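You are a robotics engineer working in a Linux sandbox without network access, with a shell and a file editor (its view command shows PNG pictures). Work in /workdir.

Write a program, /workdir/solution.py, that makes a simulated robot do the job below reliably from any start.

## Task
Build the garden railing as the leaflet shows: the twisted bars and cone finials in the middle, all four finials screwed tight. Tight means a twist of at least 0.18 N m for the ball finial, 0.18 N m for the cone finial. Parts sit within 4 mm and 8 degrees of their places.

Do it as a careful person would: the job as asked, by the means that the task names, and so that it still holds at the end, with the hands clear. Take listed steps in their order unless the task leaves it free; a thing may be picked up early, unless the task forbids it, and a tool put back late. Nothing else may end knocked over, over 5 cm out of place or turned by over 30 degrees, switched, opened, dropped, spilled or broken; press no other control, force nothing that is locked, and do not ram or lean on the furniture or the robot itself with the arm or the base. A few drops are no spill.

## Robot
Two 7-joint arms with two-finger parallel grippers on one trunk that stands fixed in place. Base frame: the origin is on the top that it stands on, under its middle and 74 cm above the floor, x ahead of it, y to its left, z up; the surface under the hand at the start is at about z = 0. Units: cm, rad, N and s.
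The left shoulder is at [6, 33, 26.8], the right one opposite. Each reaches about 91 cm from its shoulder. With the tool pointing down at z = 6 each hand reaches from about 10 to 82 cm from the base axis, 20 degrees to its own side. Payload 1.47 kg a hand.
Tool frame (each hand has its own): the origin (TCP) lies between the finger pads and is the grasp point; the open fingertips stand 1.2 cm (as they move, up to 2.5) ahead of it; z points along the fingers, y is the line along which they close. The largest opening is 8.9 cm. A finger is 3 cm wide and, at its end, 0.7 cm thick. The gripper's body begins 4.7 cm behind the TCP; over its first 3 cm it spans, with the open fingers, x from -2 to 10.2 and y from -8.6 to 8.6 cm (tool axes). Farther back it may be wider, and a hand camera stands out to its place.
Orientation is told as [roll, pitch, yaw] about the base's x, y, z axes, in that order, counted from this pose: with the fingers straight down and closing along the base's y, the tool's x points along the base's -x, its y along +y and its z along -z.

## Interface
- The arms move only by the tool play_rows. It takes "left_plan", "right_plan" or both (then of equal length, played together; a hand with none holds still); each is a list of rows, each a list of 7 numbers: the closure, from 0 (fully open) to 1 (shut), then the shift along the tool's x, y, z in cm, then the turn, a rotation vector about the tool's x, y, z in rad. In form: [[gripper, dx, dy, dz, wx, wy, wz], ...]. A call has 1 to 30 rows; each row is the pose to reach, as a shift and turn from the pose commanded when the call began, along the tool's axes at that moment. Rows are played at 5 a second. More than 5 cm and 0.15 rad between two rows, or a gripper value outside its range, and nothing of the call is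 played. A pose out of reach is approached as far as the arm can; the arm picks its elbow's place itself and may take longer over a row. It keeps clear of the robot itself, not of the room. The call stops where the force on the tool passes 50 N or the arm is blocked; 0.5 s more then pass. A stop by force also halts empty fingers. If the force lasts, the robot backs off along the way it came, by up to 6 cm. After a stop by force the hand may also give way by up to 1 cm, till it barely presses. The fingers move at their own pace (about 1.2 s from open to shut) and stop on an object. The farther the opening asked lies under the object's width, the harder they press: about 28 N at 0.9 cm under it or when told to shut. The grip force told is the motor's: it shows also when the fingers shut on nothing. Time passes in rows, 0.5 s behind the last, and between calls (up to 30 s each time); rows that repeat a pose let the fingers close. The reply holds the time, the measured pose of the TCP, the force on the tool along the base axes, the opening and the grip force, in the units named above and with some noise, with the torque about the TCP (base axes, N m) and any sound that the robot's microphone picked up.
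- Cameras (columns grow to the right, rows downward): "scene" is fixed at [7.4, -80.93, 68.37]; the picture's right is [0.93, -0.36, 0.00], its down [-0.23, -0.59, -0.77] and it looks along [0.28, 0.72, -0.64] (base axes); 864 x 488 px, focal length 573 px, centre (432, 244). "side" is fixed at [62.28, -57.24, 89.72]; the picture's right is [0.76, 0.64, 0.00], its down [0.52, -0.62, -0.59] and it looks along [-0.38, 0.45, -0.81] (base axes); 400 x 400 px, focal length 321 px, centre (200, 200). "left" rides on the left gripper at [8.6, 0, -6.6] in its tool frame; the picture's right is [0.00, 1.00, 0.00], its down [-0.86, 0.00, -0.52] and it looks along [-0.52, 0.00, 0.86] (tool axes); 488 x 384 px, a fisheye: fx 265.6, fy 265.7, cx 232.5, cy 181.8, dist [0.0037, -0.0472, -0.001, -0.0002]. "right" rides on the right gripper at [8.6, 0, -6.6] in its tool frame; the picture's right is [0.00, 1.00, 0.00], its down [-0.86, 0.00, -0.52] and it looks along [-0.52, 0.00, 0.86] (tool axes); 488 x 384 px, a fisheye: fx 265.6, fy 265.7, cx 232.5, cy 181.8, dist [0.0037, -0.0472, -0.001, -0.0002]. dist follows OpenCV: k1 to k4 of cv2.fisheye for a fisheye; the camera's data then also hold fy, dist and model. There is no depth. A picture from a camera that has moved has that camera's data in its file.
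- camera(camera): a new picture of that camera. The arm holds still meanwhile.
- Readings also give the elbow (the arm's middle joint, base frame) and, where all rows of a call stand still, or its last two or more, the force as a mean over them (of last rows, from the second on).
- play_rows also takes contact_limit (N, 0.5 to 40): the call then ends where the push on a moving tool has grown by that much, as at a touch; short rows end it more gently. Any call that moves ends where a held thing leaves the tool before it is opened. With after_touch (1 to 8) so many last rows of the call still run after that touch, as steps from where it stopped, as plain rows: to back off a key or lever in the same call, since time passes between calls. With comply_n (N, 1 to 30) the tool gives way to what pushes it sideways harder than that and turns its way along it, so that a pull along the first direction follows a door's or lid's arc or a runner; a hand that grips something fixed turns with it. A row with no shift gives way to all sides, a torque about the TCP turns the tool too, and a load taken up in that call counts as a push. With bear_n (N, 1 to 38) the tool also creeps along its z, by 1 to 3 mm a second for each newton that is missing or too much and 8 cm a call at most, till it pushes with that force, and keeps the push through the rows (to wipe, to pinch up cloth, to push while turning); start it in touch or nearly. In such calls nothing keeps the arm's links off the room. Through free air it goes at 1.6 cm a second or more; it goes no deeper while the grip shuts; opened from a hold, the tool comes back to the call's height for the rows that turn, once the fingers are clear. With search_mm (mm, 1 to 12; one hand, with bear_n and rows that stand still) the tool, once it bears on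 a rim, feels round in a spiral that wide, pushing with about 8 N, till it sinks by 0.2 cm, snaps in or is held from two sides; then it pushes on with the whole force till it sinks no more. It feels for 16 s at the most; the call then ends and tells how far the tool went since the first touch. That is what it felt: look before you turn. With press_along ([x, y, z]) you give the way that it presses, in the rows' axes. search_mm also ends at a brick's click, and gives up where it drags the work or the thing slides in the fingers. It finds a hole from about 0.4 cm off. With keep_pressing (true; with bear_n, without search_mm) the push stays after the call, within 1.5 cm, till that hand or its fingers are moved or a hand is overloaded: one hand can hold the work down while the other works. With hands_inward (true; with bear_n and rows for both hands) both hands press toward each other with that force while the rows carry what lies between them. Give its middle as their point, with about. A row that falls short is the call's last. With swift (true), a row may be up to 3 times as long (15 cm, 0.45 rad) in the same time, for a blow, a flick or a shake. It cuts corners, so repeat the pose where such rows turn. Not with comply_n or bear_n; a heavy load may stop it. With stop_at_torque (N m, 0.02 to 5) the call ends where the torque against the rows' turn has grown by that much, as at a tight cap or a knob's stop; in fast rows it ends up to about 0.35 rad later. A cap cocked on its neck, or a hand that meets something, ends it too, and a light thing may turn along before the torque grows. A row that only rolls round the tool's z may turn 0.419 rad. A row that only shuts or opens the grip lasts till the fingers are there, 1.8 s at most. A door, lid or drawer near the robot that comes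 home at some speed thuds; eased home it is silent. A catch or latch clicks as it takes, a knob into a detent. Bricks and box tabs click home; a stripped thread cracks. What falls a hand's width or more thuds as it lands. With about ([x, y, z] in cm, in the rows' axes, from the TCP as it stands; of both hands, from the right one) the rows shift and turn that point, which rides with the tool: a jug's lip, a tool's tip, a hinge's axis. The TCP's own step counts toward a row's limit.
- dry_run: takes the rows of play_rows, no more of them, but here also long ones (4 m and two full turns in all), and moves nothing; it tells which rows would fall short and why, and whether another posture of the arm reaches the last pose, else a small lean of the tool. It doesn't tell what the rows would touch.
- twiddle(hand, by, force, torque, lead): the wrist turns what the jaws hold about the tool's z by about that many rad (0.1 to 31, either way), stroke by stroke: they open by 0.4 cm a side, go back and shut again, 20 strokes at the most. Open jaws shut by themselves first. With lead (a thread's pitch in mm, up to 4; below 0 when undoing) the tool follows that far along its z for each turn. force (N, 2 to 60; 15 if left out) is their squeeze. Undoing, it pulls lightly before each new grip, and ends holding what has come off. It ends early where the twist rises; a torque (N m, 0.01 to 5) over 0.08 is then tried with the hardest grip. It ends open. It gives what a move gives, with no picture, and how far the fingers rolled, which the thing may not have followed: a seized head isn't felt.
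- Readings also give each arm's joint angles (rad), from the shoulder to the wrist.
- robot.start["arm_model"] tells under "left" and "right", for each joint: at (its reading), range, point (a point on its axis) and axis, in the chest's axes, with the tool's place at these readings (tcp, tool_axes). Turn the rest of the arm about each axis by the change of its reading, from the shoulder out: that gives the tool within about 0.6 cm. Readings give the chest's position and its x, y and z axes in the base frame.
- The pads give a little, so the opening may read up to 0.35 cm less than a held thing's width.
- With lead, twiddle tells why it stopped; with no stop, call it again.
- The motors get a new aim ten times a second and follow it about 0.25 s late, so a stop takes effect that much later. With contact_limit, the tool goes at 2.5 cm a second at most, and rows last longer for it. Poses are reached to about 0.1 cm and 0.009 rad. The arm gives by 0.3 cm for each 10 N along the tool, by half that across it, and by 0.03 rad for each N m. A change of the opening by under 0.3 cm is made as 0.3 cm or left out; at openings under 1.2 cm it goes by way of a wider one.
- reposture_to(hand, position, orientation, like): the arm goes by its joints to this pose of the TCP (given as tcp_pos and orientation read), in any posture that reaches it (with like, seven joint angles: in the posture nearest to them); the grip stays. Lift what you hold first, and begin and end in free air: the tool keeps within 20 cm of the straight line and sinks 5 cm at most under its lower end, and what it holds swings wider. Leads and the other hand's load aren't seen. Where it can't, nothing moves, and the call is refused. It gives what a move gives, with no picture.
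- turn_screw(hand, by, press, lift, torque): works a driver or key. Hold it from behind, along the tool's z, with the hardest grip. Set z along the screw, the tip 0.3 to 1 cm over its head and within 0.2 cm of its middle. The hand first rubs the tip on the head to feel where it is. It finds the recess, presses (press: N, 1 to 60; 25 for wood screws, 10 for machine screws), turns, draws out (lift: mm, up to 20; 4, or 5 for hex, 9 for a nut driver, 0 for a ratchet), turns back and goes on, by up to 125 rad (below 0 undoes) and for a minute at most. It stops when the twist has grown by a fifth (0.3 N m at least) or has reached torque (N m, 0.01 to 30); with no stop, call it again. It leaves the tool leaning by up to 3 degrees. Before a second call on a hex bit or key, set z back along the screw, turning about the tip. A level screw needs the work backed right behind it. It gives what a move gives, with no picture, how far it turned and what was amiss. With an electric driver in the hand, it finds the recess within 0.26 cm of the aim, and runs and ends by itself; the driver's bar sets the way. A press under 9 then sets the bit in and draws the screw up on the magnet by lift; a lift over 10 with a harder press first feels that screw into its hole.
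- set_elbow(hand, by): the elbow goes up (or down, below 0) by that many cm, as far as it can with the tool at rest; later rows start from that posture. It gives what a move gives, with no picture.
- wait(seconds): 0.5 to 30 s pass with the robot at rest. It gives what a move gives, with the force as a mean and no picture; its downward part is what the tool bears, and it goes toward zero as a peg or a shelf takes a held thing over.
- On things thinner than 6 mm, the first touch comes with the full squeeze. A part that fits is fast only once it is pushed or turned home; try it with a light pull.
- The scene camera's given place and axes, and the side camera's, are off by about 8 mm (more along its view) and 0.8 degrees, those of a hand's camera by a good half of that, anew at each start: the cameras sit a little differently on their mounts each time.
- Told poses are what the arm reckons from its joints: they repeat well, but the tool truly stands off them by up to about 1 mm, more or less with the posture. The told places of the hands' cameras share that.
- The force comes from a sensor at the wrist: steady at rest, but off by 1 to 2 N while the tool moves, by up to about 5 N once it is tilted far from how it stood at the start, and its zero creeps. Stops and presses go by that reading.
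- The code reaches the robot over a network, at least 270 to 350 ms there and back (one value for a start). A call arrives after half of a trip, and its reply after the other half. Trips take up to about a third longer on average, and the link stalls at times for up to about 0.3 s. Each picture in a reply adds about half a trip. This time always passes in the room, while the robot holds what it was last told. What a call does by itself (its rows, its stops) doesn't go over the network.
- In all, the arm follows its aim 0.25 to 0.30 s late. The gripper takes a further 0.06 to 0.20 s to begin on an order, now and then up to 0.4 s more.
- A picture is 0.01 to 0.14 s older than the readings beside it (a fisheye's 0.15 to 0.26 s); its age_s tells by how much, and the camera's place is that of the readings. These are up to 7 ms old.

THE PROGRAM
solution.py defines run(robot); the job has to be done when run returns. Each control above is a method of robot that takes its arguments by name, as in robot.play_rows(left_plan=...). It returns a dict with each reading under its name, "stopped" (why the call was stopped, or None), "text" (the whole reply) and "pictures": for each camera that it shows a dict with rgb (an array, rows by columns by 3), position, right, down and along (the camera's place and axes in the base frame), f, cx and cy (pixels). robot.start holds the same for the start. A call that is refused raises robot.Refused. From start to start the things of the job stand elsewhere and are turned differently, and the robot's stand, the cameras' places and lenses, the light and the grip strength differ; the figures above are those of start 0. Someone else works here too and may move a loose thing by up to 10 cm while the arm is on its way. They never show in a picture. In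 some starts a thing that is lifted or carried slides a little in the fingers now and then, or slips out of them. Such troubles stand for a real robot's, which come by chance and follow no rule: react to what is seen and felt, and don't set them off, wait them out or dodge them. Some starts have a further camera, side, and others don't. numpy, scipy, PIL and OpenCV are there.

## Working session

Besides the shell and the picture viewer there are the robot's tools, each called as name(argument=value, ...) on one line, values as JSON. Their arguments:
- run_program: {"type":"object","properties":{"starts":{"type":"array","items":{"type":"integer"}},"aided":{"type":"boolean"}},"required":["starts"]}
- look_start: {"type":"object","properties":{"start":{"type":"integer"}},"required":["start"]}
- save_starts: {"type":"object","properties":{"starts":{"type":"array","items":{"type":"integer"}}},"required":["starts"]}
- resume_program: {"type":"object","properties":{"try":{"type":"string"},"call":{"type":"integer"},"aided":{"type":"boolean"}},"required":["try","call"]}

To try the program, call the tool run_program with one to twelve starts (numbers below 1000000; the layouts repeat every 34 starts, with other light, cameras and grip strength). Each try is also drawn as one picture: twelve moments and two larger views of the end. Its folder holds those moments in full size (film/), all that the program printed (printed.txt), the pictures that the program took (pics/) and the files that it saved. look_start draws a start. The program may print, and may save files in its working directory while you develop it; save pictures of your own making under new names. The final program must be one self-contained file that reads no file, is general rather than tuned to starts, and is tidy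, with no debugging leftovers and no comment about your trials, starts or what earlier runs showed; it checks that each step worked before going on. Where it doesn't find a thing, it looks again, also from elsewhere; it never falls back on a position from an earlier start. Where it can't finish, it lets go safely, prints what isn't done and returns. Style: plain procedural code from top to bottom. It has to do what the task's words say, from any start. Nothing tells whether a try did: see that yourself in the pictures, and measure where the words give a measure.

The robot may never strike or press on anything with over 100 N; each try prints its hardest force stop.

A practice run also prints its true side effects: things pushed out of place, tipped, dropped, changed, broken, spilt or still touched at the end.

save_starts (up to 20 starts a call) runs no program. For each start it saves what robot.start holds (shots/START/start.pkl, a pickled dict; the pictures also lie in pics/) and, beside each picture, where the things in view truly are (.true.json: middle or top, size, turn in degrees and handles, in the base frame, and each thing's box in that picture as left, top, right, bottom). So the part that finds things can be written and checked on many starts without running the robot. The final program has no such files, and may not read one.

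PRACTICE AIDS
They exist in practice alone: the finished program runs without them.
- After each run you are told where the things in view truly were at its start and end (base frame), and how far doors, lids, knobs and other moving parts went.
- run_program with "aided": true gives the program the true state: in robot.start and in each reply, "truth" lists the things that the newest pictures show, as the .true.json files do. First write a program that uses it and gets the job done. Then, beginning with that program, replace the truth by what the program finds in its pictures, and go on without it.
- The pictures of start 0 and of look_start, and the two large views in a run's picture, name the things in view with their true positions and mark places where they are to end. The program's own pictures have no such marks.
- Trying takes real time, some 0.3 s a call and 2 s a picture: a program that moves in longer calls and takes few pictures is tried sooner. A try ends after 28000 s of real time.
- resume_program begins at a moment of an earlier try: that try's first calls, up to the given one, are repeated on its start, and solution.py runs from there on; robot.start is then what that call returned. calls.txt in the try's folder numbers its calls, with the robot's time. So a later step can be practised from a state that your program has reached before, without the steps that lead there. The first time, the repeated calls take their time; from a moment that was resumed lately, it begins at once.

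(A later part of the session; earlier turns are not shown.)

```bash
cd /workdir; sed -n 1,400p dev/p5_steps.py
```

```text
# ---------------------------------------------------------------- planning a carry

STEPS = [("twisted", -4.0), ("twisted", 4.0), ("plain", -12.0), ("plain", 12.0), ("straight", 0.0),
         *[("knuckle", x) for x in SOCKET_X], ("scrolled", 0.0),
         ("cone", -4.0), ("cone", 4.0), ("ball", -12.0), ("ball", 12.0)]
NAMES = {"twisted": "twisted bar", "plain": "plain bar", "straight": "straight rail", "scrolled": "scrolled rail",
         "knuckle": "knuckle", "cone": "cone finial", "ball": "ball finial"}
PIN_TOP, THREAD_START = SOCKET_FLOOR + BAR_LENGTH, 20.0
SEAT_Z = {"twisted": 1.2, "plain": 1.2, "straight": 14.7, "knuckle": 15.5, "scrolled": 18.5, "cone": 19.3, "ball": 19.3}
GRIPS = {  # height of the gripped point on the upright part, its width there, and how far the fingertips go past it
    "twisted": (12.85, 1.2, 0.63), "plain": (12.85, 1.2, 0.63), "straight": (0.4, 2.4, 1.0), "scrolled": (0.4, 2.4, 1.0),
    "knuckle": (1.5, 2.7, 1.2), "ball": (2.55, 2.7, 0.65), "cone": (2.2, 2.58, 1.2)}
SYMMETRY = {"twisted": 4, "plain": 4, "straight": 2, "scrolled": 2, "knuckle": 12, "ball": 12, "cone": 12}
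TWIST = 0.26  # N m to which the finials are screwed
TURNING_TIPS = {"cone": 21.0, "ball": 21.9}  # height of the fingertips while they screw; at a ball they pass over the scroll
SLANTS = [  # grips on a lying round part: (tilt along it, side of the camera, roll round it, cost)
    *[(tilt, side, 0, 0) for tilt, side in ((0.4, -1), (0.56, -1), (0.5, 1), (0.95, 1), (1.05, 1), (1.15, 1))],
    *[(0.55, side, roll, 1 + 4 * abs(roll)) for side in (1, -1) for roll in (0.35, -0.35, 0.55, -0.55)]]


def entry_z(kind):
    return SOCKET_TOP if kind in BARS else PIN_TOP


def hover_z(kind):
    return entry_z(kind) + 1.3 + SLIP * (kind in BARS) + 1.5 * (kind in RAILS)


def grip_on(point, axes, width, bite):
    """The tool pose that has the point between the pads, with the fingertips clear of the table."""
    tool = pose(point, axes) @ pose((0.6 * axes[2, 0], 0, bite - tip_ahead(width)))
    tips = apply(tool, level(rectangle(1.5, width / 2 + 0.7), tip_ahead(width)))
    return raised(tool, max(0.13 - tips[:, 2].min(), 0))


def holds(kind, frame):
    """Ways to hold a part so that it can be seated or stood up: tool poses, and for each the part's pose in the tool frame."""
    height, width, bite = GRIPS[kind]
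    ways = []
    if kind in RAILS and lean(frame) > 0.2:
        return []
    if not lying(frame):
        for tilt in (0, 0.2, -0.2) if kind in RAILS else (0, 0.3, -0.3, 0.6, -0.6):
            turned = [frame @ flat_pose(0, 0, 0, spin) for spin in spins(SYMMETRY[kind])]
            tools = [grip_on(apply(own, (0, 0, height)), own[:3, :3] @ turn((0, tilt, 0)) @ DOWNWARD, width, bite) for own in turned]
            ways.append({"helds": [inverse(tool) @ own for tool, own in zip(tools, turned)], "tools": tools, "cost": 4 * abs(tilt)})
    else:
        slants = SLANTS
        if kind in BARS:
            height, slants = 13.1 if kind == "twisted" else 10, [(tilt, 1, 0, 0) for tilt in (0.55, 0.8, 1.0)]
        for tilt, side, roll, cost in slants:
            for end in [frame, frame @ pose((0, 0, KNUCKLE_HIGH), DOWNWARD)][:1 + (kind == "knuckle")]:
                level_axes = tool_pose((0, 0, 0), heading(end[:3, 2]), tilt)[:3, :3] * (side, side, 1)
                tool = grip_on(apply(end, (0, 0, height)), turn(roll * end[:3, 2]) @ level_axes, width, 1.1)
                own = inverse(tool) @ end
                ways.append({"helds": [own @ flat_pose(0, 0, 0, heading(own[1, :2]) - np.pi / 2)], "tools": [tool], "cost": cost})
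    return [dict(way, kind=kind, height=height, width=width, open=width + play_room, cost=way["cost"] + extra)
            for play_room, extra in ((2.6, 0), (1.3, 3)) for way in ways]


def rough_holds(thing):
    """Ways to hold a part anyhow, only to bring it to a better place; the easiest that have room round the gripper."""
    kind, frame = thing["kind"], thing["pose"]
    axis, ways, boxes = frame[:3, 0 if kind in RAILS else 2], [], fixtures([thing, *of_kind("rest")])
    if kind in PROFILES:
        piece = apply(frame, SHAPES[kind]["points"]) - middle_of(kind, frame)
        starts = [(0, aside, yaw, 0, lying(frame) * (abs(np.sin(yaw)) + 2 * abs(np.sin(2 * yaw))) + abs(aside))
                  for yaw in spins(12) for aside in (0, 0.8, -0.8)]
    else:
        piece = (level(rectangle(1.2, 0.4), 0)[:, [2, 0, 1]] if kind in RAILS else level(rectangle(0.65, 0.65), 0)) @ frame[:3, :3].T
        starts = [(offset, 0, yaw, -np.arcsin(axis[2]) * np.cos(yaw), abs(offset) / 2)
                  for yaw in spins(2) for offset in (0, 2, -2, 4.5, -4.5, 7, -7)[:5 if kind in BARS else 7]]
    leans = [(0, 0), (0.5, 0), (-0.5, 0), (0, 0.3), (0, -0.3), (0, 0.6), (0, -0.6)]
    for (offset, aside, yaw, slope, cost), (pitch, roll), bite, play_room in product(starts, leans, (1.0, 0.5), (2.6, 1.1)):
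        axes = tool_pose((0, 0, 0), heading(axis) + yaw, slope + pitch, roll)[:3, :3]
        across = piece @ axes[:, 1]
        point = middle_of(kind, frame) + offset * axis + aside * axes[:, 0] + (across.max() + across.min()) / 2 * axes[:, 1]
        tool, width = grip_on(point, axes, np.ptp(across), bite), np.ptp(across)
        spheres = hand_spheres(width + play_room)
        room = (box_distance(boxes, apply(tool, spheres[:, :3])) - spheres[:, 3]).min()
        cost += 2 * abs(pitch) + 4 * abs(roll) + (bite < 1) + 1.5 * (play_room < 2) - 2 * min(room - 1, 0)
        ways += [{"helds": [inverse(tool) @ frame], "tools": [tool], "cost": cost, "kind": kind, "width": width,
                  "open": width + play_room, "rough": True}] * bool(room > 0)
    return sorted(ways, key=lambda way: way["cost"])[:60]


def approach(tool):
    """Tool poses from which a thing is looked at and then taken."""
    return [raised(tool @ pose((0, 0, -5)), 3), tool @ pose((0, 0, -3)), tool]


def sightings(tool, kind):
    """Tool poses near this one from which the seat shows on either side of the held part."""
    across, eye = tool[:3, 1], tool @ LENS
    back = np.cross(across, UP) * np.sign(np.cross(across, UP) @ (tool[:3, 0] + 0.5 * tool[:3, 2]))
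    gaze = np.arctan2(-eye[:3, 2] @ back, -eye[2, 2])
    away = max((eye[2, 3] - entry_z(kind)) * np.tan(gaze - 0.4) - (eye - tool)[:3, 3] @ back, -2.5)
    return [shifted(tool, away * back + side * 3.0 * across) for side in (1, -1)]


def seatings(kind, held, x):
    """Tool paths that show the seat from both sides, and then bring the held part into it."""
    if kind in FINIALS and held[2, 2] > -0.99:
        return []
    options = []
    for spin in spins(SYMMETRY[kind]):
        seat = foot() @ flat_pose(x, 0, THREAD_START if kind in FINIALS else SEAT_Z[kind], spin)
        seated = seat @ inverse(held)
        above = raised(seated, hover_z(kind) - seat[2, 3])
        strokes = [seated @ flat_pose(0, 0, 0, angle) for angle in (0.9, -0.9) if kind in FINIALS]
        options.append({"path": [*sightings(above, kind), above, *strokes, seated], "spin": spin,
                        "cost": 0.5 * abs(np.cos(spin)) * (kind not in RAILS)})
    return options


def settings(held, places):
    """Tool paths that set a held part down at one of the (pose, cost) places; a steep tool leaves it leaning a little."""
    options = []
    for frame, cost in places:
        tool = max([frame @ flat_pose(0, 0, 0, spin) @ inverse(held) for spin in spins(1 + lying(frame))], key=lambda tool: -tool[2, 2])
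        extra = max(lean(tool @ pose(axes=DOWNWARD)) - (1.12 if tool[2, 0] > 0.3 else 0.56 if tool[2, 0] < -0.3 else 0.8), 0)
        if extra < 0.14:
            hinge = np.cross(tool[:3, 2], -UP)
            tip = pose(frame[:3, 3] + UP * 1.15 * np.sin(extra), turn(hinge / max(norm(hinge), 1e-9) * extra))
            tool = tip @ shifted(tool, -frame[:3, 3])
            options.append({"path": [raised(tool, 4), tool @ pose((0, 0, -4)), tool], "cost": cost + 5 * extra, "frame": frame})
    return options


def plan_carry(thing, places, deliveries, rough=False):
    """Hands and holds with which the thing can be taken at one of the (pose, cost) places, and delivered; best first."""
    plans = []
    by_hold = zip(*[rough_holds(thing) if rough else holds(thing["kind"], frame) for frame, _ in places])
    for same in sorted(by_hold, key=lambda same: same[0]["cost"]):
        hold = same[0]
        if any(plan["sure"] and plan["cost"] < hold["cost"] for plan in plans):
            break
        paths = deliveries(hold["helds"][0])
        grips = [{"path": approach(tool), "held": held, "cost": cost, "frame": frame}
                 for each, (frame, cost) in zip(same, places) for tool, held in zip(each["tools"], each["helds"])]
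        for hand in HANDS if paths else ():
            takes = roomy(choose(hand, grips, hold["open"], skip=[thing, *of_kind("rest")], alone=True))
            gives = takes and roomy(choose(hand, paths, hold["width"] + 1, skip=[thing], alone=True))
            if gives:
                sure = all((rough or best["room"] > 0.55) and not best["flip"] and not failures(hand, best) for best in (takes[0], gives[0]))
                plans.append(dict(hold, hand=hand, takes=takes, sure=sure,
                                  score=takes[0]["score"] + gives[0]["score"] - hold["cost"] - 0.5 * (hand != S["busy"])))
    return sorted(plans, key=lambda plan: -plan["score"])


def roomy(ranked):
    return [option for option in ranked if option["room"] > 0]


def free_places(thing, rest):
    """Places on free parts of the table, with their costs, for the thing resting in this pose."""
    far, right, left = S["edges"]
    spots = np.array([(a, b, 1.5) for a in np.arange(14, min(far, 80) - 8, 4) for b in np.arange(right + 10, left - 9, 4)])
    room = box_distance(fixtures([thing]) + column("left") + column("right"), spots)
    reach = np.min([abs(np.linalg.norm((spots - shoulder(hand))[:, :2], axis=1) - 40) for hand in HANDS], 0)
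    cost = np.linalg.norm(spots - thing["pose"][:3, 3], axis=1) / 25 - np.minimum(room, 12) / 3 + reach / 20
    cost += 100 * ((room < 4.5) | (reach > 19))
    body, places = load_spheres(thing["kind"], rest), []
    while len(places) < 80 and cost.min() < 50:
        k = cost.argmin()
        frames = [flat_pose(*spots[k, :2], 0, spin) for spin in spins(12)]
        places += [(frame @ rest, cost[k]) for frame in frames
                   if (box_distance(fixtures([thing]), apply(frame, body[:, :3])) - body[:, 3]).min() > 2.5]
        cost[np.linalg.norm(spots - spots[k], axis=1) < 9] = 100
    return [(frame, price - places[0][1]) for frame, price in places]


def good_places(thing, rest, deliveries):
    """The free places from which the thing, resting in this pose, is best taken on, and the least score of doing so."""
    places = free_places(thing, rest)
    symmetric = thing["kind"] in PROFILES and not lying(rest)
    plans = plan_carry(thing, [(frame, 0) for frame, _ in places[::12 if symmetric else 1]], deliveries) if places else []
    least = plans[0]["score"] - 1 if plans else -np.inf
    good = [take["frame"] for plan in plans for take in plan["takes"] if plan["score"] - plan["takes"][0]["score"] + take["score"] > least]
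    return [(frame, cost) for frame, cost in places
            if any(apart(frame, each)[0] < 0.1 and (symmetric or apart(frame, each)[1] < 0.1) for each in good)], least


def tipped(kind, angle):
    """The pose of a part on the table with its middle over the origin: a rail rolled, or another part tilted, by the angle."""
    return grounded(kind, pose(axes=turn((angle, 0, 0) if kind in RAILS else (0, angle, 0))) @ pose((0, 0, -MIDDLES[kind])))


def plan_stopover(thing, to_seat, to_beat):
    """Plans that put the thing down where it is taken on better: upright or, if that is awkward, lying."""
    kind, frame = thing["kind"], thing["pose"]
    plans, rest, landing = [], np.eye(4), np.eye(4)
    if kind in PROFILES or kind in BARS and not lying(frame):
        upright, then = good_places(thing, rest, to_seat)
        plans = [dict(plan, places=upright, score=min(plan["score"], then) - 1.5)
                 for plan in plan_carry(thing, [(frame, 0)], lambda held: settings(held, upright))[:1]]
        if max([to_beat] + [plan["score"] for plan in plans]) > 2:
            return plans
    if kind in RAILS:
        roll = roll_of(frame)
        landing = tipped(kind, np.copysign(max(abs(roll) - 0.75, min(abs(roll), 0.7)), roll))
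    elif lying(frame):
        rest, landing = tipped(kind, np.pi / 2), tipped(kind, np.pi / 2 if kind in BARS else lean(frame))
    if kind in PROFILES and lying(frame):
        places, least = good_places(thing, rest, lambda held: settings(held, upright))
        then = min(least, then) - 1.5
    else:
        places, then = good_places(thing, rest, to_seat)
    places = [(place @ inverse(rest) @ landing, cost) for place, cost in places]
    return plans + [dict(plan, places=places, score=min(plan["score"], then) - 1.5)
                    for plan in plan_carry(thing, [(frame, 0)], lambda held: settings(held, places), rough=True)[:1]]


def on_railing(thing):
    """Whether a loose part touches the railing, where it may be in the way."""
    body = load_spheres(thing["kind"], thing["pose"])[3 * (thing["kind"] in BARS):]
    return (box_distance([box for part in (S["foot"], *built()) for box in boxes_of(part)], body[:, :3]) - body[:, 3]).min() < 0.5


def plan_step(kind, x):
    """Chooses a part and how to carry it: to its seat, or to a better place on the table, or not at all (None)."""
    def to_seat(held):
        return seatings(kind, held, x)

    for things in ([thing for thing in loose(kind) if on_railing(thing)], loose(kind)):
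        plans = [(thing, plan) for thing in things if kind in BARS or lean(thing["pose"]) < 0.2
                 for plan in plan_carry(thing, [(thing["pose"], 0)], to_seat)[:1]]
        for thing in sorted(things, key=lambda thing: norm(thing["pose"][:3, 3] - apply(foot(), (x, 0, 0)))):
            to_beat = max([plan["score"] for _, plan in plans], default=-np.inf)
            if to_beat < (-np.inf if thing.get("stowed") else 3):
                plans += [(thing, plan) for plan in plan_stopover(thing, to_seat, to_beat)]
        if plans:
            return max(plans, key=lambda pair: pair[1]["score"])
    return loose(kind)[0], None


def drags(thing):
    """Tool paths that set the shut fingertips on a part and draw it to where it has more room."""
    kind, frame = thing["kind"], thing["pose"]
    body, boxes = load_spheres(kind, frame)[3 * (kind in BARS):], fixtures([thing, *of_kind("rest")])

    def merit(way):
        moved = body[:, :3] + way * np.array([1, 2, 4, 6])[:, None, None]
        room = np.minimum(box_distance(boxes, moved) - body[:, 3], 4)
        reach = min(abs(norm((moved[-1].mean(0) - shoulder(hand))[:2]) - 40) for hand in HANDS)
        return room.min(1).sum() + room.mean() - reach / 4 - 20 * (not on_table(moved[-1].mean(0), 4))

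    way = max((turn((0, 0, angle))[:, 0] for angle in spins(16)), key=merit)
    middle, along = line_of(kind, frame) if kind not in PROFILES else (middle_of(kind, frame), np.zeros(3))
    top = apply(frame, SHAPES[kind]["points"])[:, 2].max() - middle[2] if kind in PROFILES else 0.7
    leans = [(0, 0), *[pair for angle in (0.2, -0.2, 0.45, -0.45) for pair in ((angle, 0), (0, angle))]]
    options = []
    for offset, yaw, (pitch, roll) in product((0, 2, -2, 4, -4, 6, -6)[:7 if along.any() else 1], spins(4), leans):
        tool = tool_pose(middle + offset * along + top * UP + 0.4 * way, heading(way) + yaw, pitch, roll) @ pose((0, 0, -tip_ahead(0)))
        options.append({"path": [raised(tool, 5), raised(tool, 0.6), shifted(raised(tool, 0.6), 5 * way)],
                        "cost": abs(offset) / 4 + 3 * abs(pitch + roll)})
    return options


# ---------------------------------------------------------------- taking a part and setting it down

def recognise(thing, view):
    """Fits the thing in a close picture. It has to show as thought, unless it has been found there for the second time."""
    kind, before = thing["kind"], thing["pose"]
    middle = middle_of(kind, before)
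    views = views_for(kind, middle, [view], besides(thing))
    frame, quality = refit(kind, before, views, (10, 6, 4, 3, 2, 2))
    if quality == 0:
        frame, quality = refit(kind, before, [view], (6, 4, 3, 2, 2))
    share = overlap(views, kind, frame)
    alike = share > 0.65 and quality + share > 1.15 if kind in PROFILES else quality > 0.4
    bores = bores_shown(views, frame) if kind == "knuckle" and lean(frame) < 0.2 else []
    debug("refit", kind, frame[:3, 3] - before[:3, 3], round(lean(frame), 2), round(quality, 2), round(share, 2), np.array(bores))
    if alike and min(bores, default=1) > 0.15:
        thing["pose"] = frame
    elif all(norm(middle - spot) > 0.7 for spot in S["doubts"]):
        S["doubts"].append(middle)
        raise Astray(f"the {NAMES[kind]} is not where it was")


def withdraw(hand, by):
    slide(hand, S["aim"][hand] @ pose((0, 0, -3)), step=1.0)
    slide(hand, raised(S["aim"][hand], by))


def take(thing, plan):
    """Grips the thing and lifts it. Returns the hold, or None if it has to be planned anew."""
    hand, kind = plan["hand"], thing["kind"]
    employ(hand)
    set_gap(hand, plan["open"])
    option = go(plan["takes"])
    if option is None:
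        return None
    label("take " + kind)
    own = inverse(thing["pose"]) @ option["path"][-1]
    for k in range(2):
        if slide(hand, approach(thing["pose"] @ own)[k], contact_limit=8):
            blame(option)
            raise Astray(f"something is in the way to the {NAMES[kind]}")
        if not (k and kind in BARS and not lying(thing["pose"])):
            recognise(thing, look(hand))
    tr(kind, thing["pose"][:3, 3])
    grip = thing["pose"] @ own
    grip = raised(grip, max(0.13 - apply(grip, level(rectangle(1.5, plan["width"] / 2 + 0.7), tip_ahead(plan["width"])))[:, 2].min(), 0))
    blocked = slide(hand, raised(grip, 0.8), step=0.5, contact_limit=5) or slide(hand, grip, step=0.2, contact_limit=4)
    narrowest, widest = (0.4, plan["open"]) if "rough" in plan else (plan["width"] - 0.45, plan["width"] + 0.45)
    if blocked and apart(tool_now(hand), grip)[0] > 0.45 or not narrowest < set_gap(hand, 0) < widest:
        say("bad grip", hand)
        blame(option)
        set_gap(hand, plan["open"])
        withdraw(hand, 3)
        raise Astray(f"the {NAMES[kind]} cannot be gripped as planned")
    say("grip", hand)
    deeper = (tool_now(hand)[2, 3] - (thing["pose"] @ own)[2, 3]) * UP
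    S["hold"] = dict(plan, thing=thing, source=tool_now(hand), held=shifted(option["held"], -grip[:3, :3].T @ deeper))
    way = thing["pose"][:3, 2] if kind in BARS and not lying(thing["pose"]) else UP
    S["hold"]["stood"], thing["pose"] = thing["pose"], None
    S["hold"]["width"] = gap_now(hand) if "rough" in plan else plan["width"]
    slide(hand, shifted(grip, way * (5.5 + SLIP * (kind in BARS))), step=1.0)
    check_hold()
    return S["hold"]


def check_hold():
    if gap_now(S["hold"]["hand"]) < EMPTY:
        raise Astray(f"the {NAMES[S['hold']['kind']]} has left the fingers")


def carry(hold, options):
    """Takes the held part to the first pose of the best option, and returns that."""
    load = load_spheres(hold["kind"], hold["held"])
    option = go(choose(hold["hand"], options, hold["width"] + 1), load)
    if option is None:
        raise Astray(f"there is no way for the {NAMES[hold['kind']]}")
    return option


def release(hold, by=2.6):
    set_gap(hold["hand"], hold["width"] + by)
    S["hold"] = None


def land(hold, tool):
    """Lowers the held part onto the table, where it rests with the tool at about this pose, and lets go."""
    hand, rolled = hold["hand"], abs(tool[2, 1])
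    if not slide(hand, raised(tool, 0.9), step=0.3, contact_limit=4):
        slide(hand, raised(tool, -1.0), step=0.08, contact_limit=2.5)
    say(f"landed {tool_now(hand)[2, 3] - tool[2, 3]:.2f}", hand)
    check_hold()
    if rolled > 0.4:
        slide(hand, raised(S["aim"][hand], 0.4))
    release(hold, 2.6 - 2 * rolled)
    withdraw(hand, 4)


def find_again(thing):
    """Looks how a part has come to rest."""
    short = missing(thing["kind"])
    take_stock([], [thing])
    if missing(thing["kind"]) > short:
        raise Astray(f"the {NAMES[thing['kind']]} is not where it was put")


def set_down(hold):
    """Puts the held part on its free place, and looks how it has come to rest if it was only roughly held."""
    label("set " + hold["kind"])
    thing, option = hold["thing"], carry(hold, settings(hold["held"], hold["places"]))
    land(hold, option["path"][-1])
    thing["pose"] = option["frame"]
    if "rough" in hold:
        find_again(thing)


def drag(thing):
    """Draws a part that cannot be gripped where it lies toward open table, with the fingertips pressed on it."""
    ranked = [option for hand in HANDS for option in choose(hand, drags(thing), 0, skip=[thing, *of_kind("rest")], alone=True)]
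    for option in sorted(roomy(ranked), key=lambda option: -option["score"])[:4]:
        hand, (_, first, last) = option["hand"], option["path"]
        employ(hand)
        set_gap(hand, 0)
        if go([option]):
            if slide(hand, first, step=0.5, contact_limit=3) or slide(hand, raised(first, -1.5), step=0.15, contact_limit=3):
                way = (last - first)[:3, 3]
                play(hand, [shifted(S["aim"][hand], way * share) for share in np.arange(1, 17) / 16],
                     bear_n=5, press_along=[float(v) for v in -S["aim"][hand][2, :3]])
                thing["pose"] = shifted(thing["pose"], 0.6 * way)
            say("dragged", hand)
            slide(hand, raised(S["aim"][hand], 6))
            set_gap(hand, OPEN)
            return find_again(thing)
    raise Stuck(f"neither hand can get at the {NAMES[thing['kind']]}")


def give_back():
    """Puts what is still in the fingers back where it was taken, or else down where the hand is."""
    hold = S["hold"]
    if hold is None:
        return
```

```bash
cd /workdir; sed -n 401,800p dev/p5_steps.py
```

```text
    hand = hold["hand"]
    try:
        check_hold()
        carry(hold, [{"path": [raised(hold["source"], 5.5 + SLIP), hold["source"]], "cost": 0}])
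        if "stowed" in hold["thing"]:
            enter(hold, hold["stood"], BLOCK_TOP)
            lower(hold, BLOCK_FLOOR - 0.4, 0.2, 5)
        else:
            land(hold, hold["source"])
    except Astray:
        if gap_now(hand) > EMPTY:
            slide(hand, raised(S["aim"][hand], -held_height(hold)), step=0.3, contact_limit=4)
    if S["hold"]:
        release(hold)
        withdraw(hand, 4)


# ---------------------------------------------------------------- putting a part in its place

def held_pose(hold):
    return tool_now(hold["hand"]) @ hold["held"]


def held_height(hold):
    return held_pose(hold)[2, 3]


def lower(hold, height, step=0.08, limit=2.5):
    """Lowers the held part till its foot is at this height. Returns whether it touched something before."""
    hand = hold["hand"]
    touched = slide(hand, raised(S["aim"][hand], height - held_height(hold)), step=step, contact_limit=limit)
    check_hold()
    return bool(touched)


def lift(hold, height):
    slide(hold["hand"], raised(S["aim"][hold["hand"]], height - held_height(hold)), step=1.0)
    check_hold()


def shift_to(hold, spot, height, step=0.1):
    """Shifts the held part till its foot is over the spot at this height. Returns whether it touched something before."""
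    miss = np.r_[spot, height] - held_pose(hold)[:3, 3]
    touched = slide(hold["hand"], shifted(S["aim"][hold["hand"]], miss), step=step, contact_limit=3)
    check_hold()
    return bool(touched)


def measure_held(hold, views):
    """Fits the part's pose in the fingers anew: how it has swung, and how it has slid unless that has been felt."""
    kind = hold["kind"]
    views = [without(view, drawn(besides())) for view in views]
    about, back = hold["held"] @ pose((0, 0, hold["height"])), pose((0, 0, -hold["height"]))

    def best(starts, depth, pitch):
        fits = []
        for slid, swung in starts:
            start = nudged(about, (0, 0, -slid, 0, swung, 0))
            x, quality = fit(lambda x: [(view, view["tool"] @ nudged(start, x) @ back) for view in views],
                             SHAPES["bar end" if kind in BARS else kind],
                             (*[0.1 if kind in BARS else 0.3] * 2, depth, 0.01, pitch, 0.01 if kind in RAILS else 1e-4))
            debug("held", kind, slid, swung, x, round(quality, 2))
            fits.append((quality - 0.01 * slid - 0.3 * abs(swung), x + (0, 0, -slid, 0, swung, 0), nudged(start, x) @ back))
        return max(fits, key=lambda entry: entry[0])

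    if kind not in BARS:
        quality, x, held = best([(0, swung) for swung in (0, 0.15, -0.15)[:1 + 2 * (kind in RAILS)]], 0.3, 0.05)
        if abs(x[2]) < 0.4 or hold.get("gauged"):
            quality, x, held = best([(0, x[4] * (kind in RAILS))], 1e-4, 0.05 if kind in RAILS or abs(x[4]) > 0.07 else 0.003)
    elif gap_now(hold["hand"]) < 1.0 and not hold.get("gauged"):
        quality, x, held = best([(slid, 0) for slid in (0, 1.5, 3, 4.5)], 1.0, 0.003)
    else:
        quality, x, held = best([(0, swung) for swung in (0, 0.05, -0.05, 0.12, -0.12, 0.2, -0.2)], 1e-4, 0.05)
    if quality > 0.25:
        hold["held"] = held


def measure_seat(hold, views, x):
    """Fits the railing anew, and returns the frame of the foot as it is best taken for this seat."""
    kind = hold["kind"]
    views = [without(view, [(SHAPES[kind], view["tool"] @ hold["held"])]) for view in views]
    if not find_railing(views):
        raise Astray("the railing is not where it was")
    if kind in BARS:
        return fit_pose([without(view, drawn(besides(S["foot"]))) for view in views], SHAPES["foot"], foot(),
                        (0.2, 0.2, 0, 0, 0, 0.02), (3, 2, 2))[0]
    if kind in FINIALS:
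        top = joined([(SHAPES[thing["kind"]], thing["seat"]) for thing in built() if thing["kind"] not in BARS])
        found, quality = fit_pose(views, top, foot(), (0.15, 0.15, 0, 0, 0, 0.01), (3, 2, 2))
        debug("top", (inverse(foot()) @ found)[:2, 3], round(quality, 2))
        return found
    shifts = []
    for place in (-4, 4) if kind in RAILS else (x,):
        pin = foot() @ pose((place, 0, SOCKET_FLOOR))
        found, quality = fit_pose(views, SHAPES["pin"], pin, (0.15, 0.15, 0, 0, 0, 0), (4, 3, 2, 2))
        debug("pin", (inverse(pin) @ found)[:2, 3], round(quality, 2))
        shifts += [found[:3, 3] - pin[:3, 3]] * (quality > 0.4)
    return shifted(foot(), np.mean(shifts, 0)) if shifts else foot()


def sight(hold, x, spin):
    """Looks at the held part and its seat from two sides. Returns the seat."""
    hand, kind, views = hold["hand"], hold["kind"], []
    for spot in sightings(foot() @ flat_pose(x, 0, hover_z(kind), spin) @ inverse(hold["held"]), kind):
        if slide(hand, spot, contact_limit=6):
            lift(hold, held_height(hold) + 2)
        pause()
        views.append(look(hand))
    check_hold()
    measure_held(hold, views)
    return measure_seat(hold, views, x) @ flat_pose(x, 0, SEAT_Z[kind], spin)


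def come_over(hold, seat, entry):
    """Brings the held part's foot down to just over the rim of a seat. Returns whether it touched something before."""
    hand = hold["hand"]
    slide(hand, raised(seat, max(held_height(hold), entry + 1.3) - seat[2, 3]) @ inverse(hold["held"]))
    for height, step in ((entry + 0.9, 0.2), (entry + 0.3, 0.1)):
        if shift_to(hold, seat[:2, 3], height, step):
            return True
    debug("over", (inverse(seat) @ held_pose(hold))[:2, 3])
    return False


def gauge(hold, seat):
    """Touches the rim of the seat with the part, a little off its middle, to learn how low the part is in the fingers."""
    hand, entry = hold["hand"], entry_z(hold["kind"])
    across = S["aim"][hand][:3, 1]
    aside = across * np.copysign(0.9 if hold["kind"] in BARS else 0.6, across @ (foot() - seat)[:3, 3])
    if come_over(hold, shifted(seat, aside), entry):
        lift(hold, held_height(hold) + 0.5)
    if lower(hold, min(held_height(hold) - 1.0, entry - 0.6), 0.06, 2):
        slid = held_height(hold) - entry
        debug("gauge", round(slid, 2), reading(hand, "contact_force"))
        hold.update(held=shifted(hold["held"], -slid * tool_now(hand)[2, :3]), gauged=True)
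    lift(hold, hover_z(hold["kind"]))


def press(hold, rolls=(0, 0, 0), **how):
    """Bears down on the held part while it is turned about its axis by these angles."""
    hand, part = hold["hand"], S["aim"][hold["hand"]] @ hold["held"]
    play(hand, [part @ flat_pose(0, 0, 0, roll) @ inverse(hold["held"]) for roll in rolls],
         bear_n=5, press_along=[float(v) for v in -S["aim"][hand][2, :3]], **how)
    say(f"press {held_height(hold):.2f}", hand)
    check_hold()


def hop_in(hold, seat, entry):
    """Sets a bar's end lightly on one spot after another, the likeliest first, till it goes into the hole."""
    spots = np.stack(np.meshgrid(*[np.linspace(-0.4, 0.4, 33)] * 2), -1)
    chance = sum(weight * np.exp(-0.5 * (spots ** 2).sum(2) / spread ** 2) for weight, spread in ((1, 0.07), (0.06, 0.16)))
    for _ in range(8):
        if entry - 0.45 < held_height(hold) < entry - 0.1:
            lower(hold, entry - 0.8, limit=5)
        if held_height(hold) < entry - 0.45:
            return
        chance[abs(spots - (inverse(seat) @ held_pose(hold))[:2, 3]).max(2) < 0.06] *= 0.1
        aim = spots[np.unravel_index(cv2.blur(chance, (5, 5)).argmax(), chance.shape)]
        chance[abs(spots - aim).max(2) < 0.06] *= 0.6
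        lift(hold, entry + 0.8)
        shift_to(hold, apply(seat, (*aim, 0))[:2], entry + 0.3)
        lower(hold, entry - 0.8)
        debug("hop", aim, (inverse(seat) @ held_pose(hold))[:2, 3], round(held_height(hold) - entry, 2))


def enter(hold, seat, entry):
    """Lowers the held part over the rim of its seat, feeling for the way in if need be. Returns whether it went in."""
    kind = hold["kind"]
    inside = entry - (0.11 if kind in FINIALS else 0.45)
    early = come_over(hold, seat, entry)
    tr(kind, seat[:3, 3])
    if not early:
        lower(hold, entry - 0.8, 0.06 if kind in FINIALS else 0.08)
    say(f"in {held_height(hold) - entry:.2f}", hold["hand"])
    if early or held_height(hold) > entry + 0.3:
        hold["gauged"] = False
        return False
    if kind in BARS:
        hop_in(hold, seat, entry)
    elif held_height(hold) > inside:
        press(hold, search_mm=3)
    return held_height(hold) < inside


def push_home(hold):
    """Lowers a part that has entered its seat as far as it goes. Returns whether that is all the way."""
    kind = hold["kind"]
    wiggle = np.array([1, 0, -1, 0, 1, 0, -1, 0]) * (0.01 if kind in RAILS else 0.1)
    for help_it in ({"search_mm": 2}, {"rolls": wiggle}, None):
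        lower(hold, SEAT_Z[kind] - 0.4, 0.2, 5)
        say(f"down {held_height(hold) - SEAT_Z[kind]:.2f}", hold["hand"])
        if held_height(hold) < SEAT_Z[kind] + 0.35:
            return True
        if help_it:
            press(hold, **help_it)
    return False


def screw(hand, kind, axis):
    """Turns a finial that sits on its pin until it twice resists the full twist. Returns whether it did."""
    yaw, height, stops = heading(-tool_now(hand)[:2, 0]), TURNING_TIPS[kind] + tip_ahead(GRIPS[kind][1]), 0
    label("screw")
    for _ in range(16):
        reply = keep(S["robot"].twiddle(hand=hand, by=6.2, force=15, torque=TWIST, lead=0.1))
        S["aim"][hand], S["closure"][hand], S["hold"] = tool_now(hand), 1 - gap_now(hand) / OPEN, None
        say("twiddle", hand)
        if reply["stopped"] and "torque asked" not in reply["stopped"]:
            return False
        stops = stops + 1 if reply["stopped"] else 0
        if stops == 2:
            return True
        slide(hand, tool_pose((*axis, height + 0.3), yaw), step=0.2, contact_limit=6)
        slide(hand, raised(S["aim"][hand], height + 0.08 * stops - tool_now(hand)[2, 3]), step=0.1, contact_limit=6)
    return False


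def leave_seat(hand, width):
    set_gap(hand, width + 1.6)
    S["hold"] = None
    slide(hand, raised(S["aim"][hand], max(PIN_TOP + 9.5 - S["aim"][hand][2, 3], 0)))


def screw_again(thing, x):
    """Comes down on a finial that was left on its pin, and screws it on. Returns whether it got tight."""
    kind, width = thing["kind"], GRIPS[thing["kind"]][1]
    held = pose((0, 0, TURNING_TIPS[kind] + tip_ahead(width) + 0.3 - THREAD_START), DOWNWARD)
    options = [dict(option, path=[raised(option["path"][-1], 7), *option["path"][3:]]) for option in seatings(kind, held, x)]
    for hand in (S["busy"], other(S["busy"])):
        employ(hand)
        set_gap(hand, width + 1.6)
        option = go(choose(hand, options, width + 1.6, skip=[thing]))
        if option:
            tight = not slide(hand, option["path"][-1], step=0.3, contact_limit=5) and screw(hand, kind, option["path"][-1][:2, 3])
            leave_seat(hand, width)
            return tight
    return False


def inspect(kind, x):
    """Looks at a seat from the side. Returns the pose of the part that is there, or None."""
    model, best = SHAPES[kind], (None, 0.36)
    if kind in BARS:
        model = dict(model, points=np.maximum(model["points"], (-1, -1, 9)))
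    label("check " + kind)
    yaws = sorted(heading(foot()[:3, 1]) + np.array([0, 0.5, -0.5, np.pi, np.pi + 0.5, np.pi - 0.5]),
                  key=lambda yaw: abs(wrap(yaw - heading(-S["aim"][S["busy"]][:2, 0]))))
    for first in (0, 3):
        for view in view_at(apply(foot(), (x, 0, 18)), (22, 27, 33), np.roll(yaws, first), (-0.3, 0)):
            best = max([best, *seat_fits(view, kind, model, x)], key=lambda entry: entry[1])
        tr(kind, apply(foot(), (x, 0, SEAT_Z[kind])))
        if best[0] is not None:
            break
    return best[0]


def seat_fits(view, kind, model, x):
    """Poses and merits of a part that is in its seat, or stuck above it."""
    fit_railing([without(view, [(SHAPES[kind], foot() @ pose((x, 0, SEAT_Z[kind])))])], foot())
    fits = []
    for rise in (0, 0.7, 1.4, 2.1, 2.8, 3.5):
        frame, quality = fit_pose([view], model, foot() @ pose((x, 0, SEAT_Z[kind] + rise)),
                                  (0.05, 0.05, 0.3, 0, 0.02 * (kind in RAILS), 0), (4, 3, 2, 2))
        fits.append((frame, quality - 0.1 * (rise > 0)))
    debug("check", kind, [(round(frame[2, 3] - SEAT_Z[kind], 2), round(quality, 2)) for frame, quality in fits])
    return fits


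def bring_in(hold, x, option):
    """Measures the held part and its seat, and enters the one in the other."""
    kind = hold["kind"]
    for attempt in range(5):
        before = foot()
        seat = sight(hold, x, option["spin"])
        if apart(before, foot())[0] > 1.5:
            option = carry(hold, seatings(kind, hold["held"], x))
            continue
        if not hold.get("gauged") and (attempt or kind in BARS + FINIALS):
            gauge(hold, seat)
            seat = sight(hold, x, option["spin"])
        seat = seat @ flat_pose(0, 0, 0, (0, 0, 0.1, -0.1, 0)[attempt] * (kind in BARS))
        if enter(hold, seat, entry_z(kind)):
            return
        lift(hold, hover_z(kind))
    blame(option)
    raise Astray(f"the {NAMES[kind]} does not go in")


def put(hold, x):
    """Carries the held part to its seat, fixes it there and lets go. Returns whether it felt right."""
    hand, kind = hold["hand"], hold["kind"]
    label("put " + kind)
    option = carry(hold, seatings(kind, hold["held"], x))
    try:
        bring_in(hold, x, option)
        fixed = screw(hand, kind, held_pose(hold)[:2, 3]) if kind in FINIALS else push_home(hold)
    except Astray:
        if gap_now(hand) > EMPTY:
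            raise
        fixed = False
    leave_seat(hand, hold["width"])
    hold["thing"]["pose"] = foot() @ pose((x, 0, SEAT_Z[kind]))
    return fixed


def confirm(thing, x, fixed):
    """Checks a part that was put in its seat, and counts it as built if it is right. Returns whether it is."""
    kind, found = thing["kind"], inspect(thing["kind"], x)
    for _ in range(2 * (kind in FINIALS)):
        if found is not None and not fixed:
            fixed, found = screw_again(thing, x), inspect(kind, x)
    if found is None:
        print(f"The {NAMES[kind]} does not show in its seat; looking for it on the table.")
        forget(thing)
        survey(kind)
        forget(*[each for each in loose(kind) if fixed and apart(each["pose"], thing["pose"])[0] < 1.5])
        if not (fixed and missing(kind)):
            return False
        found = thing["pose"]
        S["things"].append(thing)
    thing["pose"] = found
    thing.pop("stowed", None)
    if abs(found[2, 3] - SEAT_Z[kind]) < (0.6 if fixed else 0.3) and (fixed or kind not in FINIALS):
        thing["seat"] = flat_pose(x, 0, SEAT_Z[kind], 0)
        move_foot(foot())
    elif kind in FINIALS:
        raise Stuck(f"the {NAMES[kind]} does not get tight")
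    return "seat" in thing


# ---------------------------------------------------------------- the job

def build_in(kind, x):
    """Does one step of the leaflet, looking the table over again whenever something has gone astray."""
    stale = False
    for _ in range(20):
        thing = None
        try:
            if stale or not loose(kind):
                survey(kind)
                stale = False
            if not loose(kind):
                raise Stuck(f"no loose {NAMES[kind]} is found")
            thing, plan = plan_step(kind, x)
            if plan is None:
                debug("PLAN drag", kind, thing["pose"][:3, 3], round(lean(thing["pose"]), 2))
                drag(thing)
                continue
            debug("PLAN", kind, x, plan["hand"], round(plan["score"], 1), round(plan["cost"], 1), "stop" * ("places" in plan), "rough" * ("rough" in plan), thing["pose"][:3, 3], round(lean(thing["pose"]), 2))
            hold = take(thing, plan)
            if hold and "places" in hold:
                set_down(hold)
            elif hold and confirm(thing, x, put(hold, x)):
                return
        except Astray as trouble:
            print(f"{trouble}; looking again")
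            debug("ASTRAY", trouble)
            dev_count()
            give_back()
            forget(thing)
            stale = True
    raise Stuck(f"the {NAMES[kind]} cannot be fitted")


def get_bearings():
    for _ in range(3):
        try:
            return first_survey()
        except Astray as trouble:
            print(f"{trouble}; looking again")
    raise Stuck("the foot rail is not found")


def run(robot):
    robot = Spy(robot)
    S.clear()
    S.update(robot=robot, reply=robot.start, arm={}, things=[], room=[], failed=[], doubts=[], hold=None, busy="left", dice=np.random.default_rng(0),
             mount={hand: np.zeros(6) for hand in HANDS}, parked=dict.fromkeys(HANDS, False), closure=dict.fromkeys(HANDS, 0.0))
    S["aim"] = {hand: tool_now(hand) for hand in HANDS}
    load_arms(robot.start)
    todo = list(STEPS)
    try:
        get_bearings()
        while todo:
            build_in(*todo[0])
            del todo[0]
        print("The railing is built and all four finials are tight.")
    except Stuck as trouble:
        give_back()
        print(f"Stopped: {trouble}. Not done: {', '.join(NAMES[kind] for kind, _ in todo)}.")
    finally:
        dev_save()
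    for hand in (S["busy"], other(S["busy"])):
        park(hand)
```

```bash
cd /workdir; cat tmp/k.sh tmp/from.sh; ls runs | tail -32; grep -h twiddle runs/019_start240/log.txt | cut -c1-420 | head -40
```

```text
#!/bin/bash
# k.sh run_start from to [pattern] [width]
grep -E "${4:-PLAN|ASTRAY|DROP|bad grip|landed|short of|option failed|refused|no route|check|stock}" /workdir/runs/$1/log.txt | sed 's/np.float64//g; s/  */ /g' | awk -F'[][ ]' -v a=${2:-0} -v b=${3:-99999} '$2>=a && $2<=b' | cut -c1-${5:-170}
#!/bin/bash
# from.sh run_start pattern [lines] [width]: log from the first line with the pattern on
sed 's/np.float64//g; s/  */ /g; s/hardest press of base, trunk or arm so far/HP/' /workdir/runs/$1/log.txt | sed -n "/$2/,\$p" | grep -v -E "identify|parked|\] block|\] bar |in place|\] stock|\] top|\] pin" | head -${3:-60} | cut -c1-${4:-190}
016_start195
016_start201
017_start204
017_start205
017_start206
017_start207
017_start208
017_start209
017_start210
017_start211
017_start212
017_start215
018_start216
018_start217
018_start218
018_start219
018_start220
018_start221
018_start222
018_start223
018_start224
018_start225
019_start1043
019_start1044
019_start239
019_start240
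019_start241
019_start242
019_start245
019_start246
019_start247
019_start249
[1307 p131] twiddle [28.45, -11.73, 23.38] [0.009, -0.003, -3.058] F [-1.3, -0.4, -0.1] gap 3.84 fingers rolled: 6.196 strokes: 4
[1340 p131] twiddle [28.5, -11.73, 23.41] [0.005, 0.002, -3.061] F [-1.0, 0.0, -0.3] gap 3.88 fingers rolled: 6.196 strokes: 4
[1372 p131] twiddle [28.42, -11.73, 23.41] [0.01, 0.002, -3.056] F [-1.5, -0.4, -0.5] gap 3.93 fingers rolled: 6.196 strokes: 4
[1404 p131] twiddle [28.42, -11.75, 23.34] [0.016, 0.0, -3.063] F [-1.4, -0.2, 0.0] gap 3.96 fingers rolled: 6.196 strokes: 4
[1437 p131] twiddle [28.45, -11.72, 23.44] [0.012, 0.002, -3.058] F [-1.5, -0.3, 0.0] gap 4.05 fingers rolled: 6.196 strokes: 4
[1469 p131] twiddle [28.47, -11.73, 23.38] [-0.005, -0.002, -3.061] F [-1.4, 0.2, 0.0] gap 3.93 fingers rolled: 6.196 strokes: 4
[1487 p131] twiddle [28.5, -11.7, 23.51] [0.002, 0.0, -3.037] F [-1.4, 0.2, -0.1] gap 3.93 fingers rolled: 0.698 strokes: 2 stopped: the twist at the wrist rose to the torque asked for
[1504 p131] twiddle [28.5, -11.74, 23.54] [0.002, -0.002, 2.838] F [-1.7, 0.2, 0.3] gap 4.05 fingers rolled: 0.262 strokes: 2 stopped: the twist at the wrist rose to the torque asked for
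[1720 p152] twiddle [28.4, -3.77, 23.47] [-0.003, -0.003, 0.087] F [-0.3, 0.5, -0.5] gap 3.96 fingers rolled: 6.196 strokes: 3
[1749 p152] twiddle [28.25, -3.69, 23.47] [-0.003, 0.001, 0.084] F [-0.5, 0.4, -0.2] gap 3.93 fingers rolled: 6.196 strokes: 3
[1777 p152] twiddle [28.31, -3.8, 23.49] [-0.001, -0.002, 0.086] F [-0.5, 0.5, -0.7] gap 3.88 fingers rolled: 6.196 strokes: 3
[1806 p152] twiddle [28.34, -3.81, 23.47] [-0.002, -0.003, 0.082] F [-0.3, 0.4, -0.2] gap 3.84 fingers rolled: 6.196 strokes: 3
[1835 p152] twiddle [28.32, -3.77, 23.4] [-0.004, 0.0, 0.079] F [-0.4, 0.3, -0.3] gap 3.88 fingers rolled: 6.196 strokes: 3
[1864 p152] twiddle [28.24, -3.81, 23.51] [0.005, -0.005, 0.089] F [-0.5, 0.1, -0.1] gap 3.93 fingers rolled: 6.196 strokes: 3
[1889 p152] twiddle [28.21, -3.75, 23.46] [0.003, -0.005, 3.103] F [-0.4, 0.5, -0.5] gap 3.96 fingers rolled: 0.89 strokes: 2 stopped: the twist at the wrist rose to the torque asked for
[1904 p152] twiddle [28.2, -3.76, 23.5] [-0.004, -0.001, 3.058] F [-0.2, 0.5, -0.2] gap 3.84 fingers rolled: 0.017 strokes: 2 stopped: the twist at the wrist rose to the torque asked for
[2129 p169] twiddle [28.54, -19.76, 24.43] [0.01, 0.0, 0.092] F [-2.0, -0.4, -0.6] gap 3.88 fingers rolled: 6.196 strokes: 3
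[2158 p169] twiddle [28.46, -19.7, 24.34] [0.005, 0.0, 0.084] F [-1.6, -0.9, -0.9] gap 3.93 fingers rolled: 6.196 strokes: 3
[2187 p169] twiddle [28.56, -19.66, 24.24] [0.005, 0.002, 0.094] F [-1.7, -0.1, -0.7] gap 3.96 fingers rolled: 6.196 strokes: 3
[2217 p169] twiddle [28.52, -19.65, 24.37] [-0.002, 0.0, 0.089] F [-1.9, -0.5, -1.1] gap 4.05 fingers rolled: 6.196 strokes: 3
[2246 p169] twiddle [28.51, -19.68, 24.29] [0.002, 0.002, 0.089] F [-2.3, -0.5, -0.8] gap 4.05 fingers rolled: 6.196 strokes: 3
[2275 p169] twiddle [28.38, -19.67, 24.37] [0.002, -0.007, 0.089] F [-2.0, -0.5, -1.2] gap 3.96 fingers rolled: 6.196 strokes: 3
[2298 p169] twiddle [28.44, -19.67, 24.39] [-0.002, -0.005, -3.028] F [-2.1, -0.5, -0.7] gap 4.0 fingers rolled: 0.698 strokes: 2 stopped: the twist at the wrist rose to the torque asked for
[2315 p169] twiddle [28.52, -19.7, 24.33] [0.002, -0.002, 2.892] F [-2.4, -0.7, -1.3] gap 4.0 fingers rolled: 0.017 strokes: 2 stopped: the twist at the wrist rose to the torque asked for
[2533 p182] twiddle [28.4, 4.2, 23.96] [0.002, 0.014, -1.724] F [-1.5, -0.4, -0.9] gap 0.0 heard: thud fingers rolled: 1.745 strokes: 2 stopped: the grip shut on nothing
[2888 p217] twiddle [29.03, 4.06, 24.0] [0.01, -0.009, -1.728] F [-2.0, 0.0, -0.2] gap 0.0 fingers rolled: 1.745 strokes: 2 stopped: the grip shut on nothing
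```

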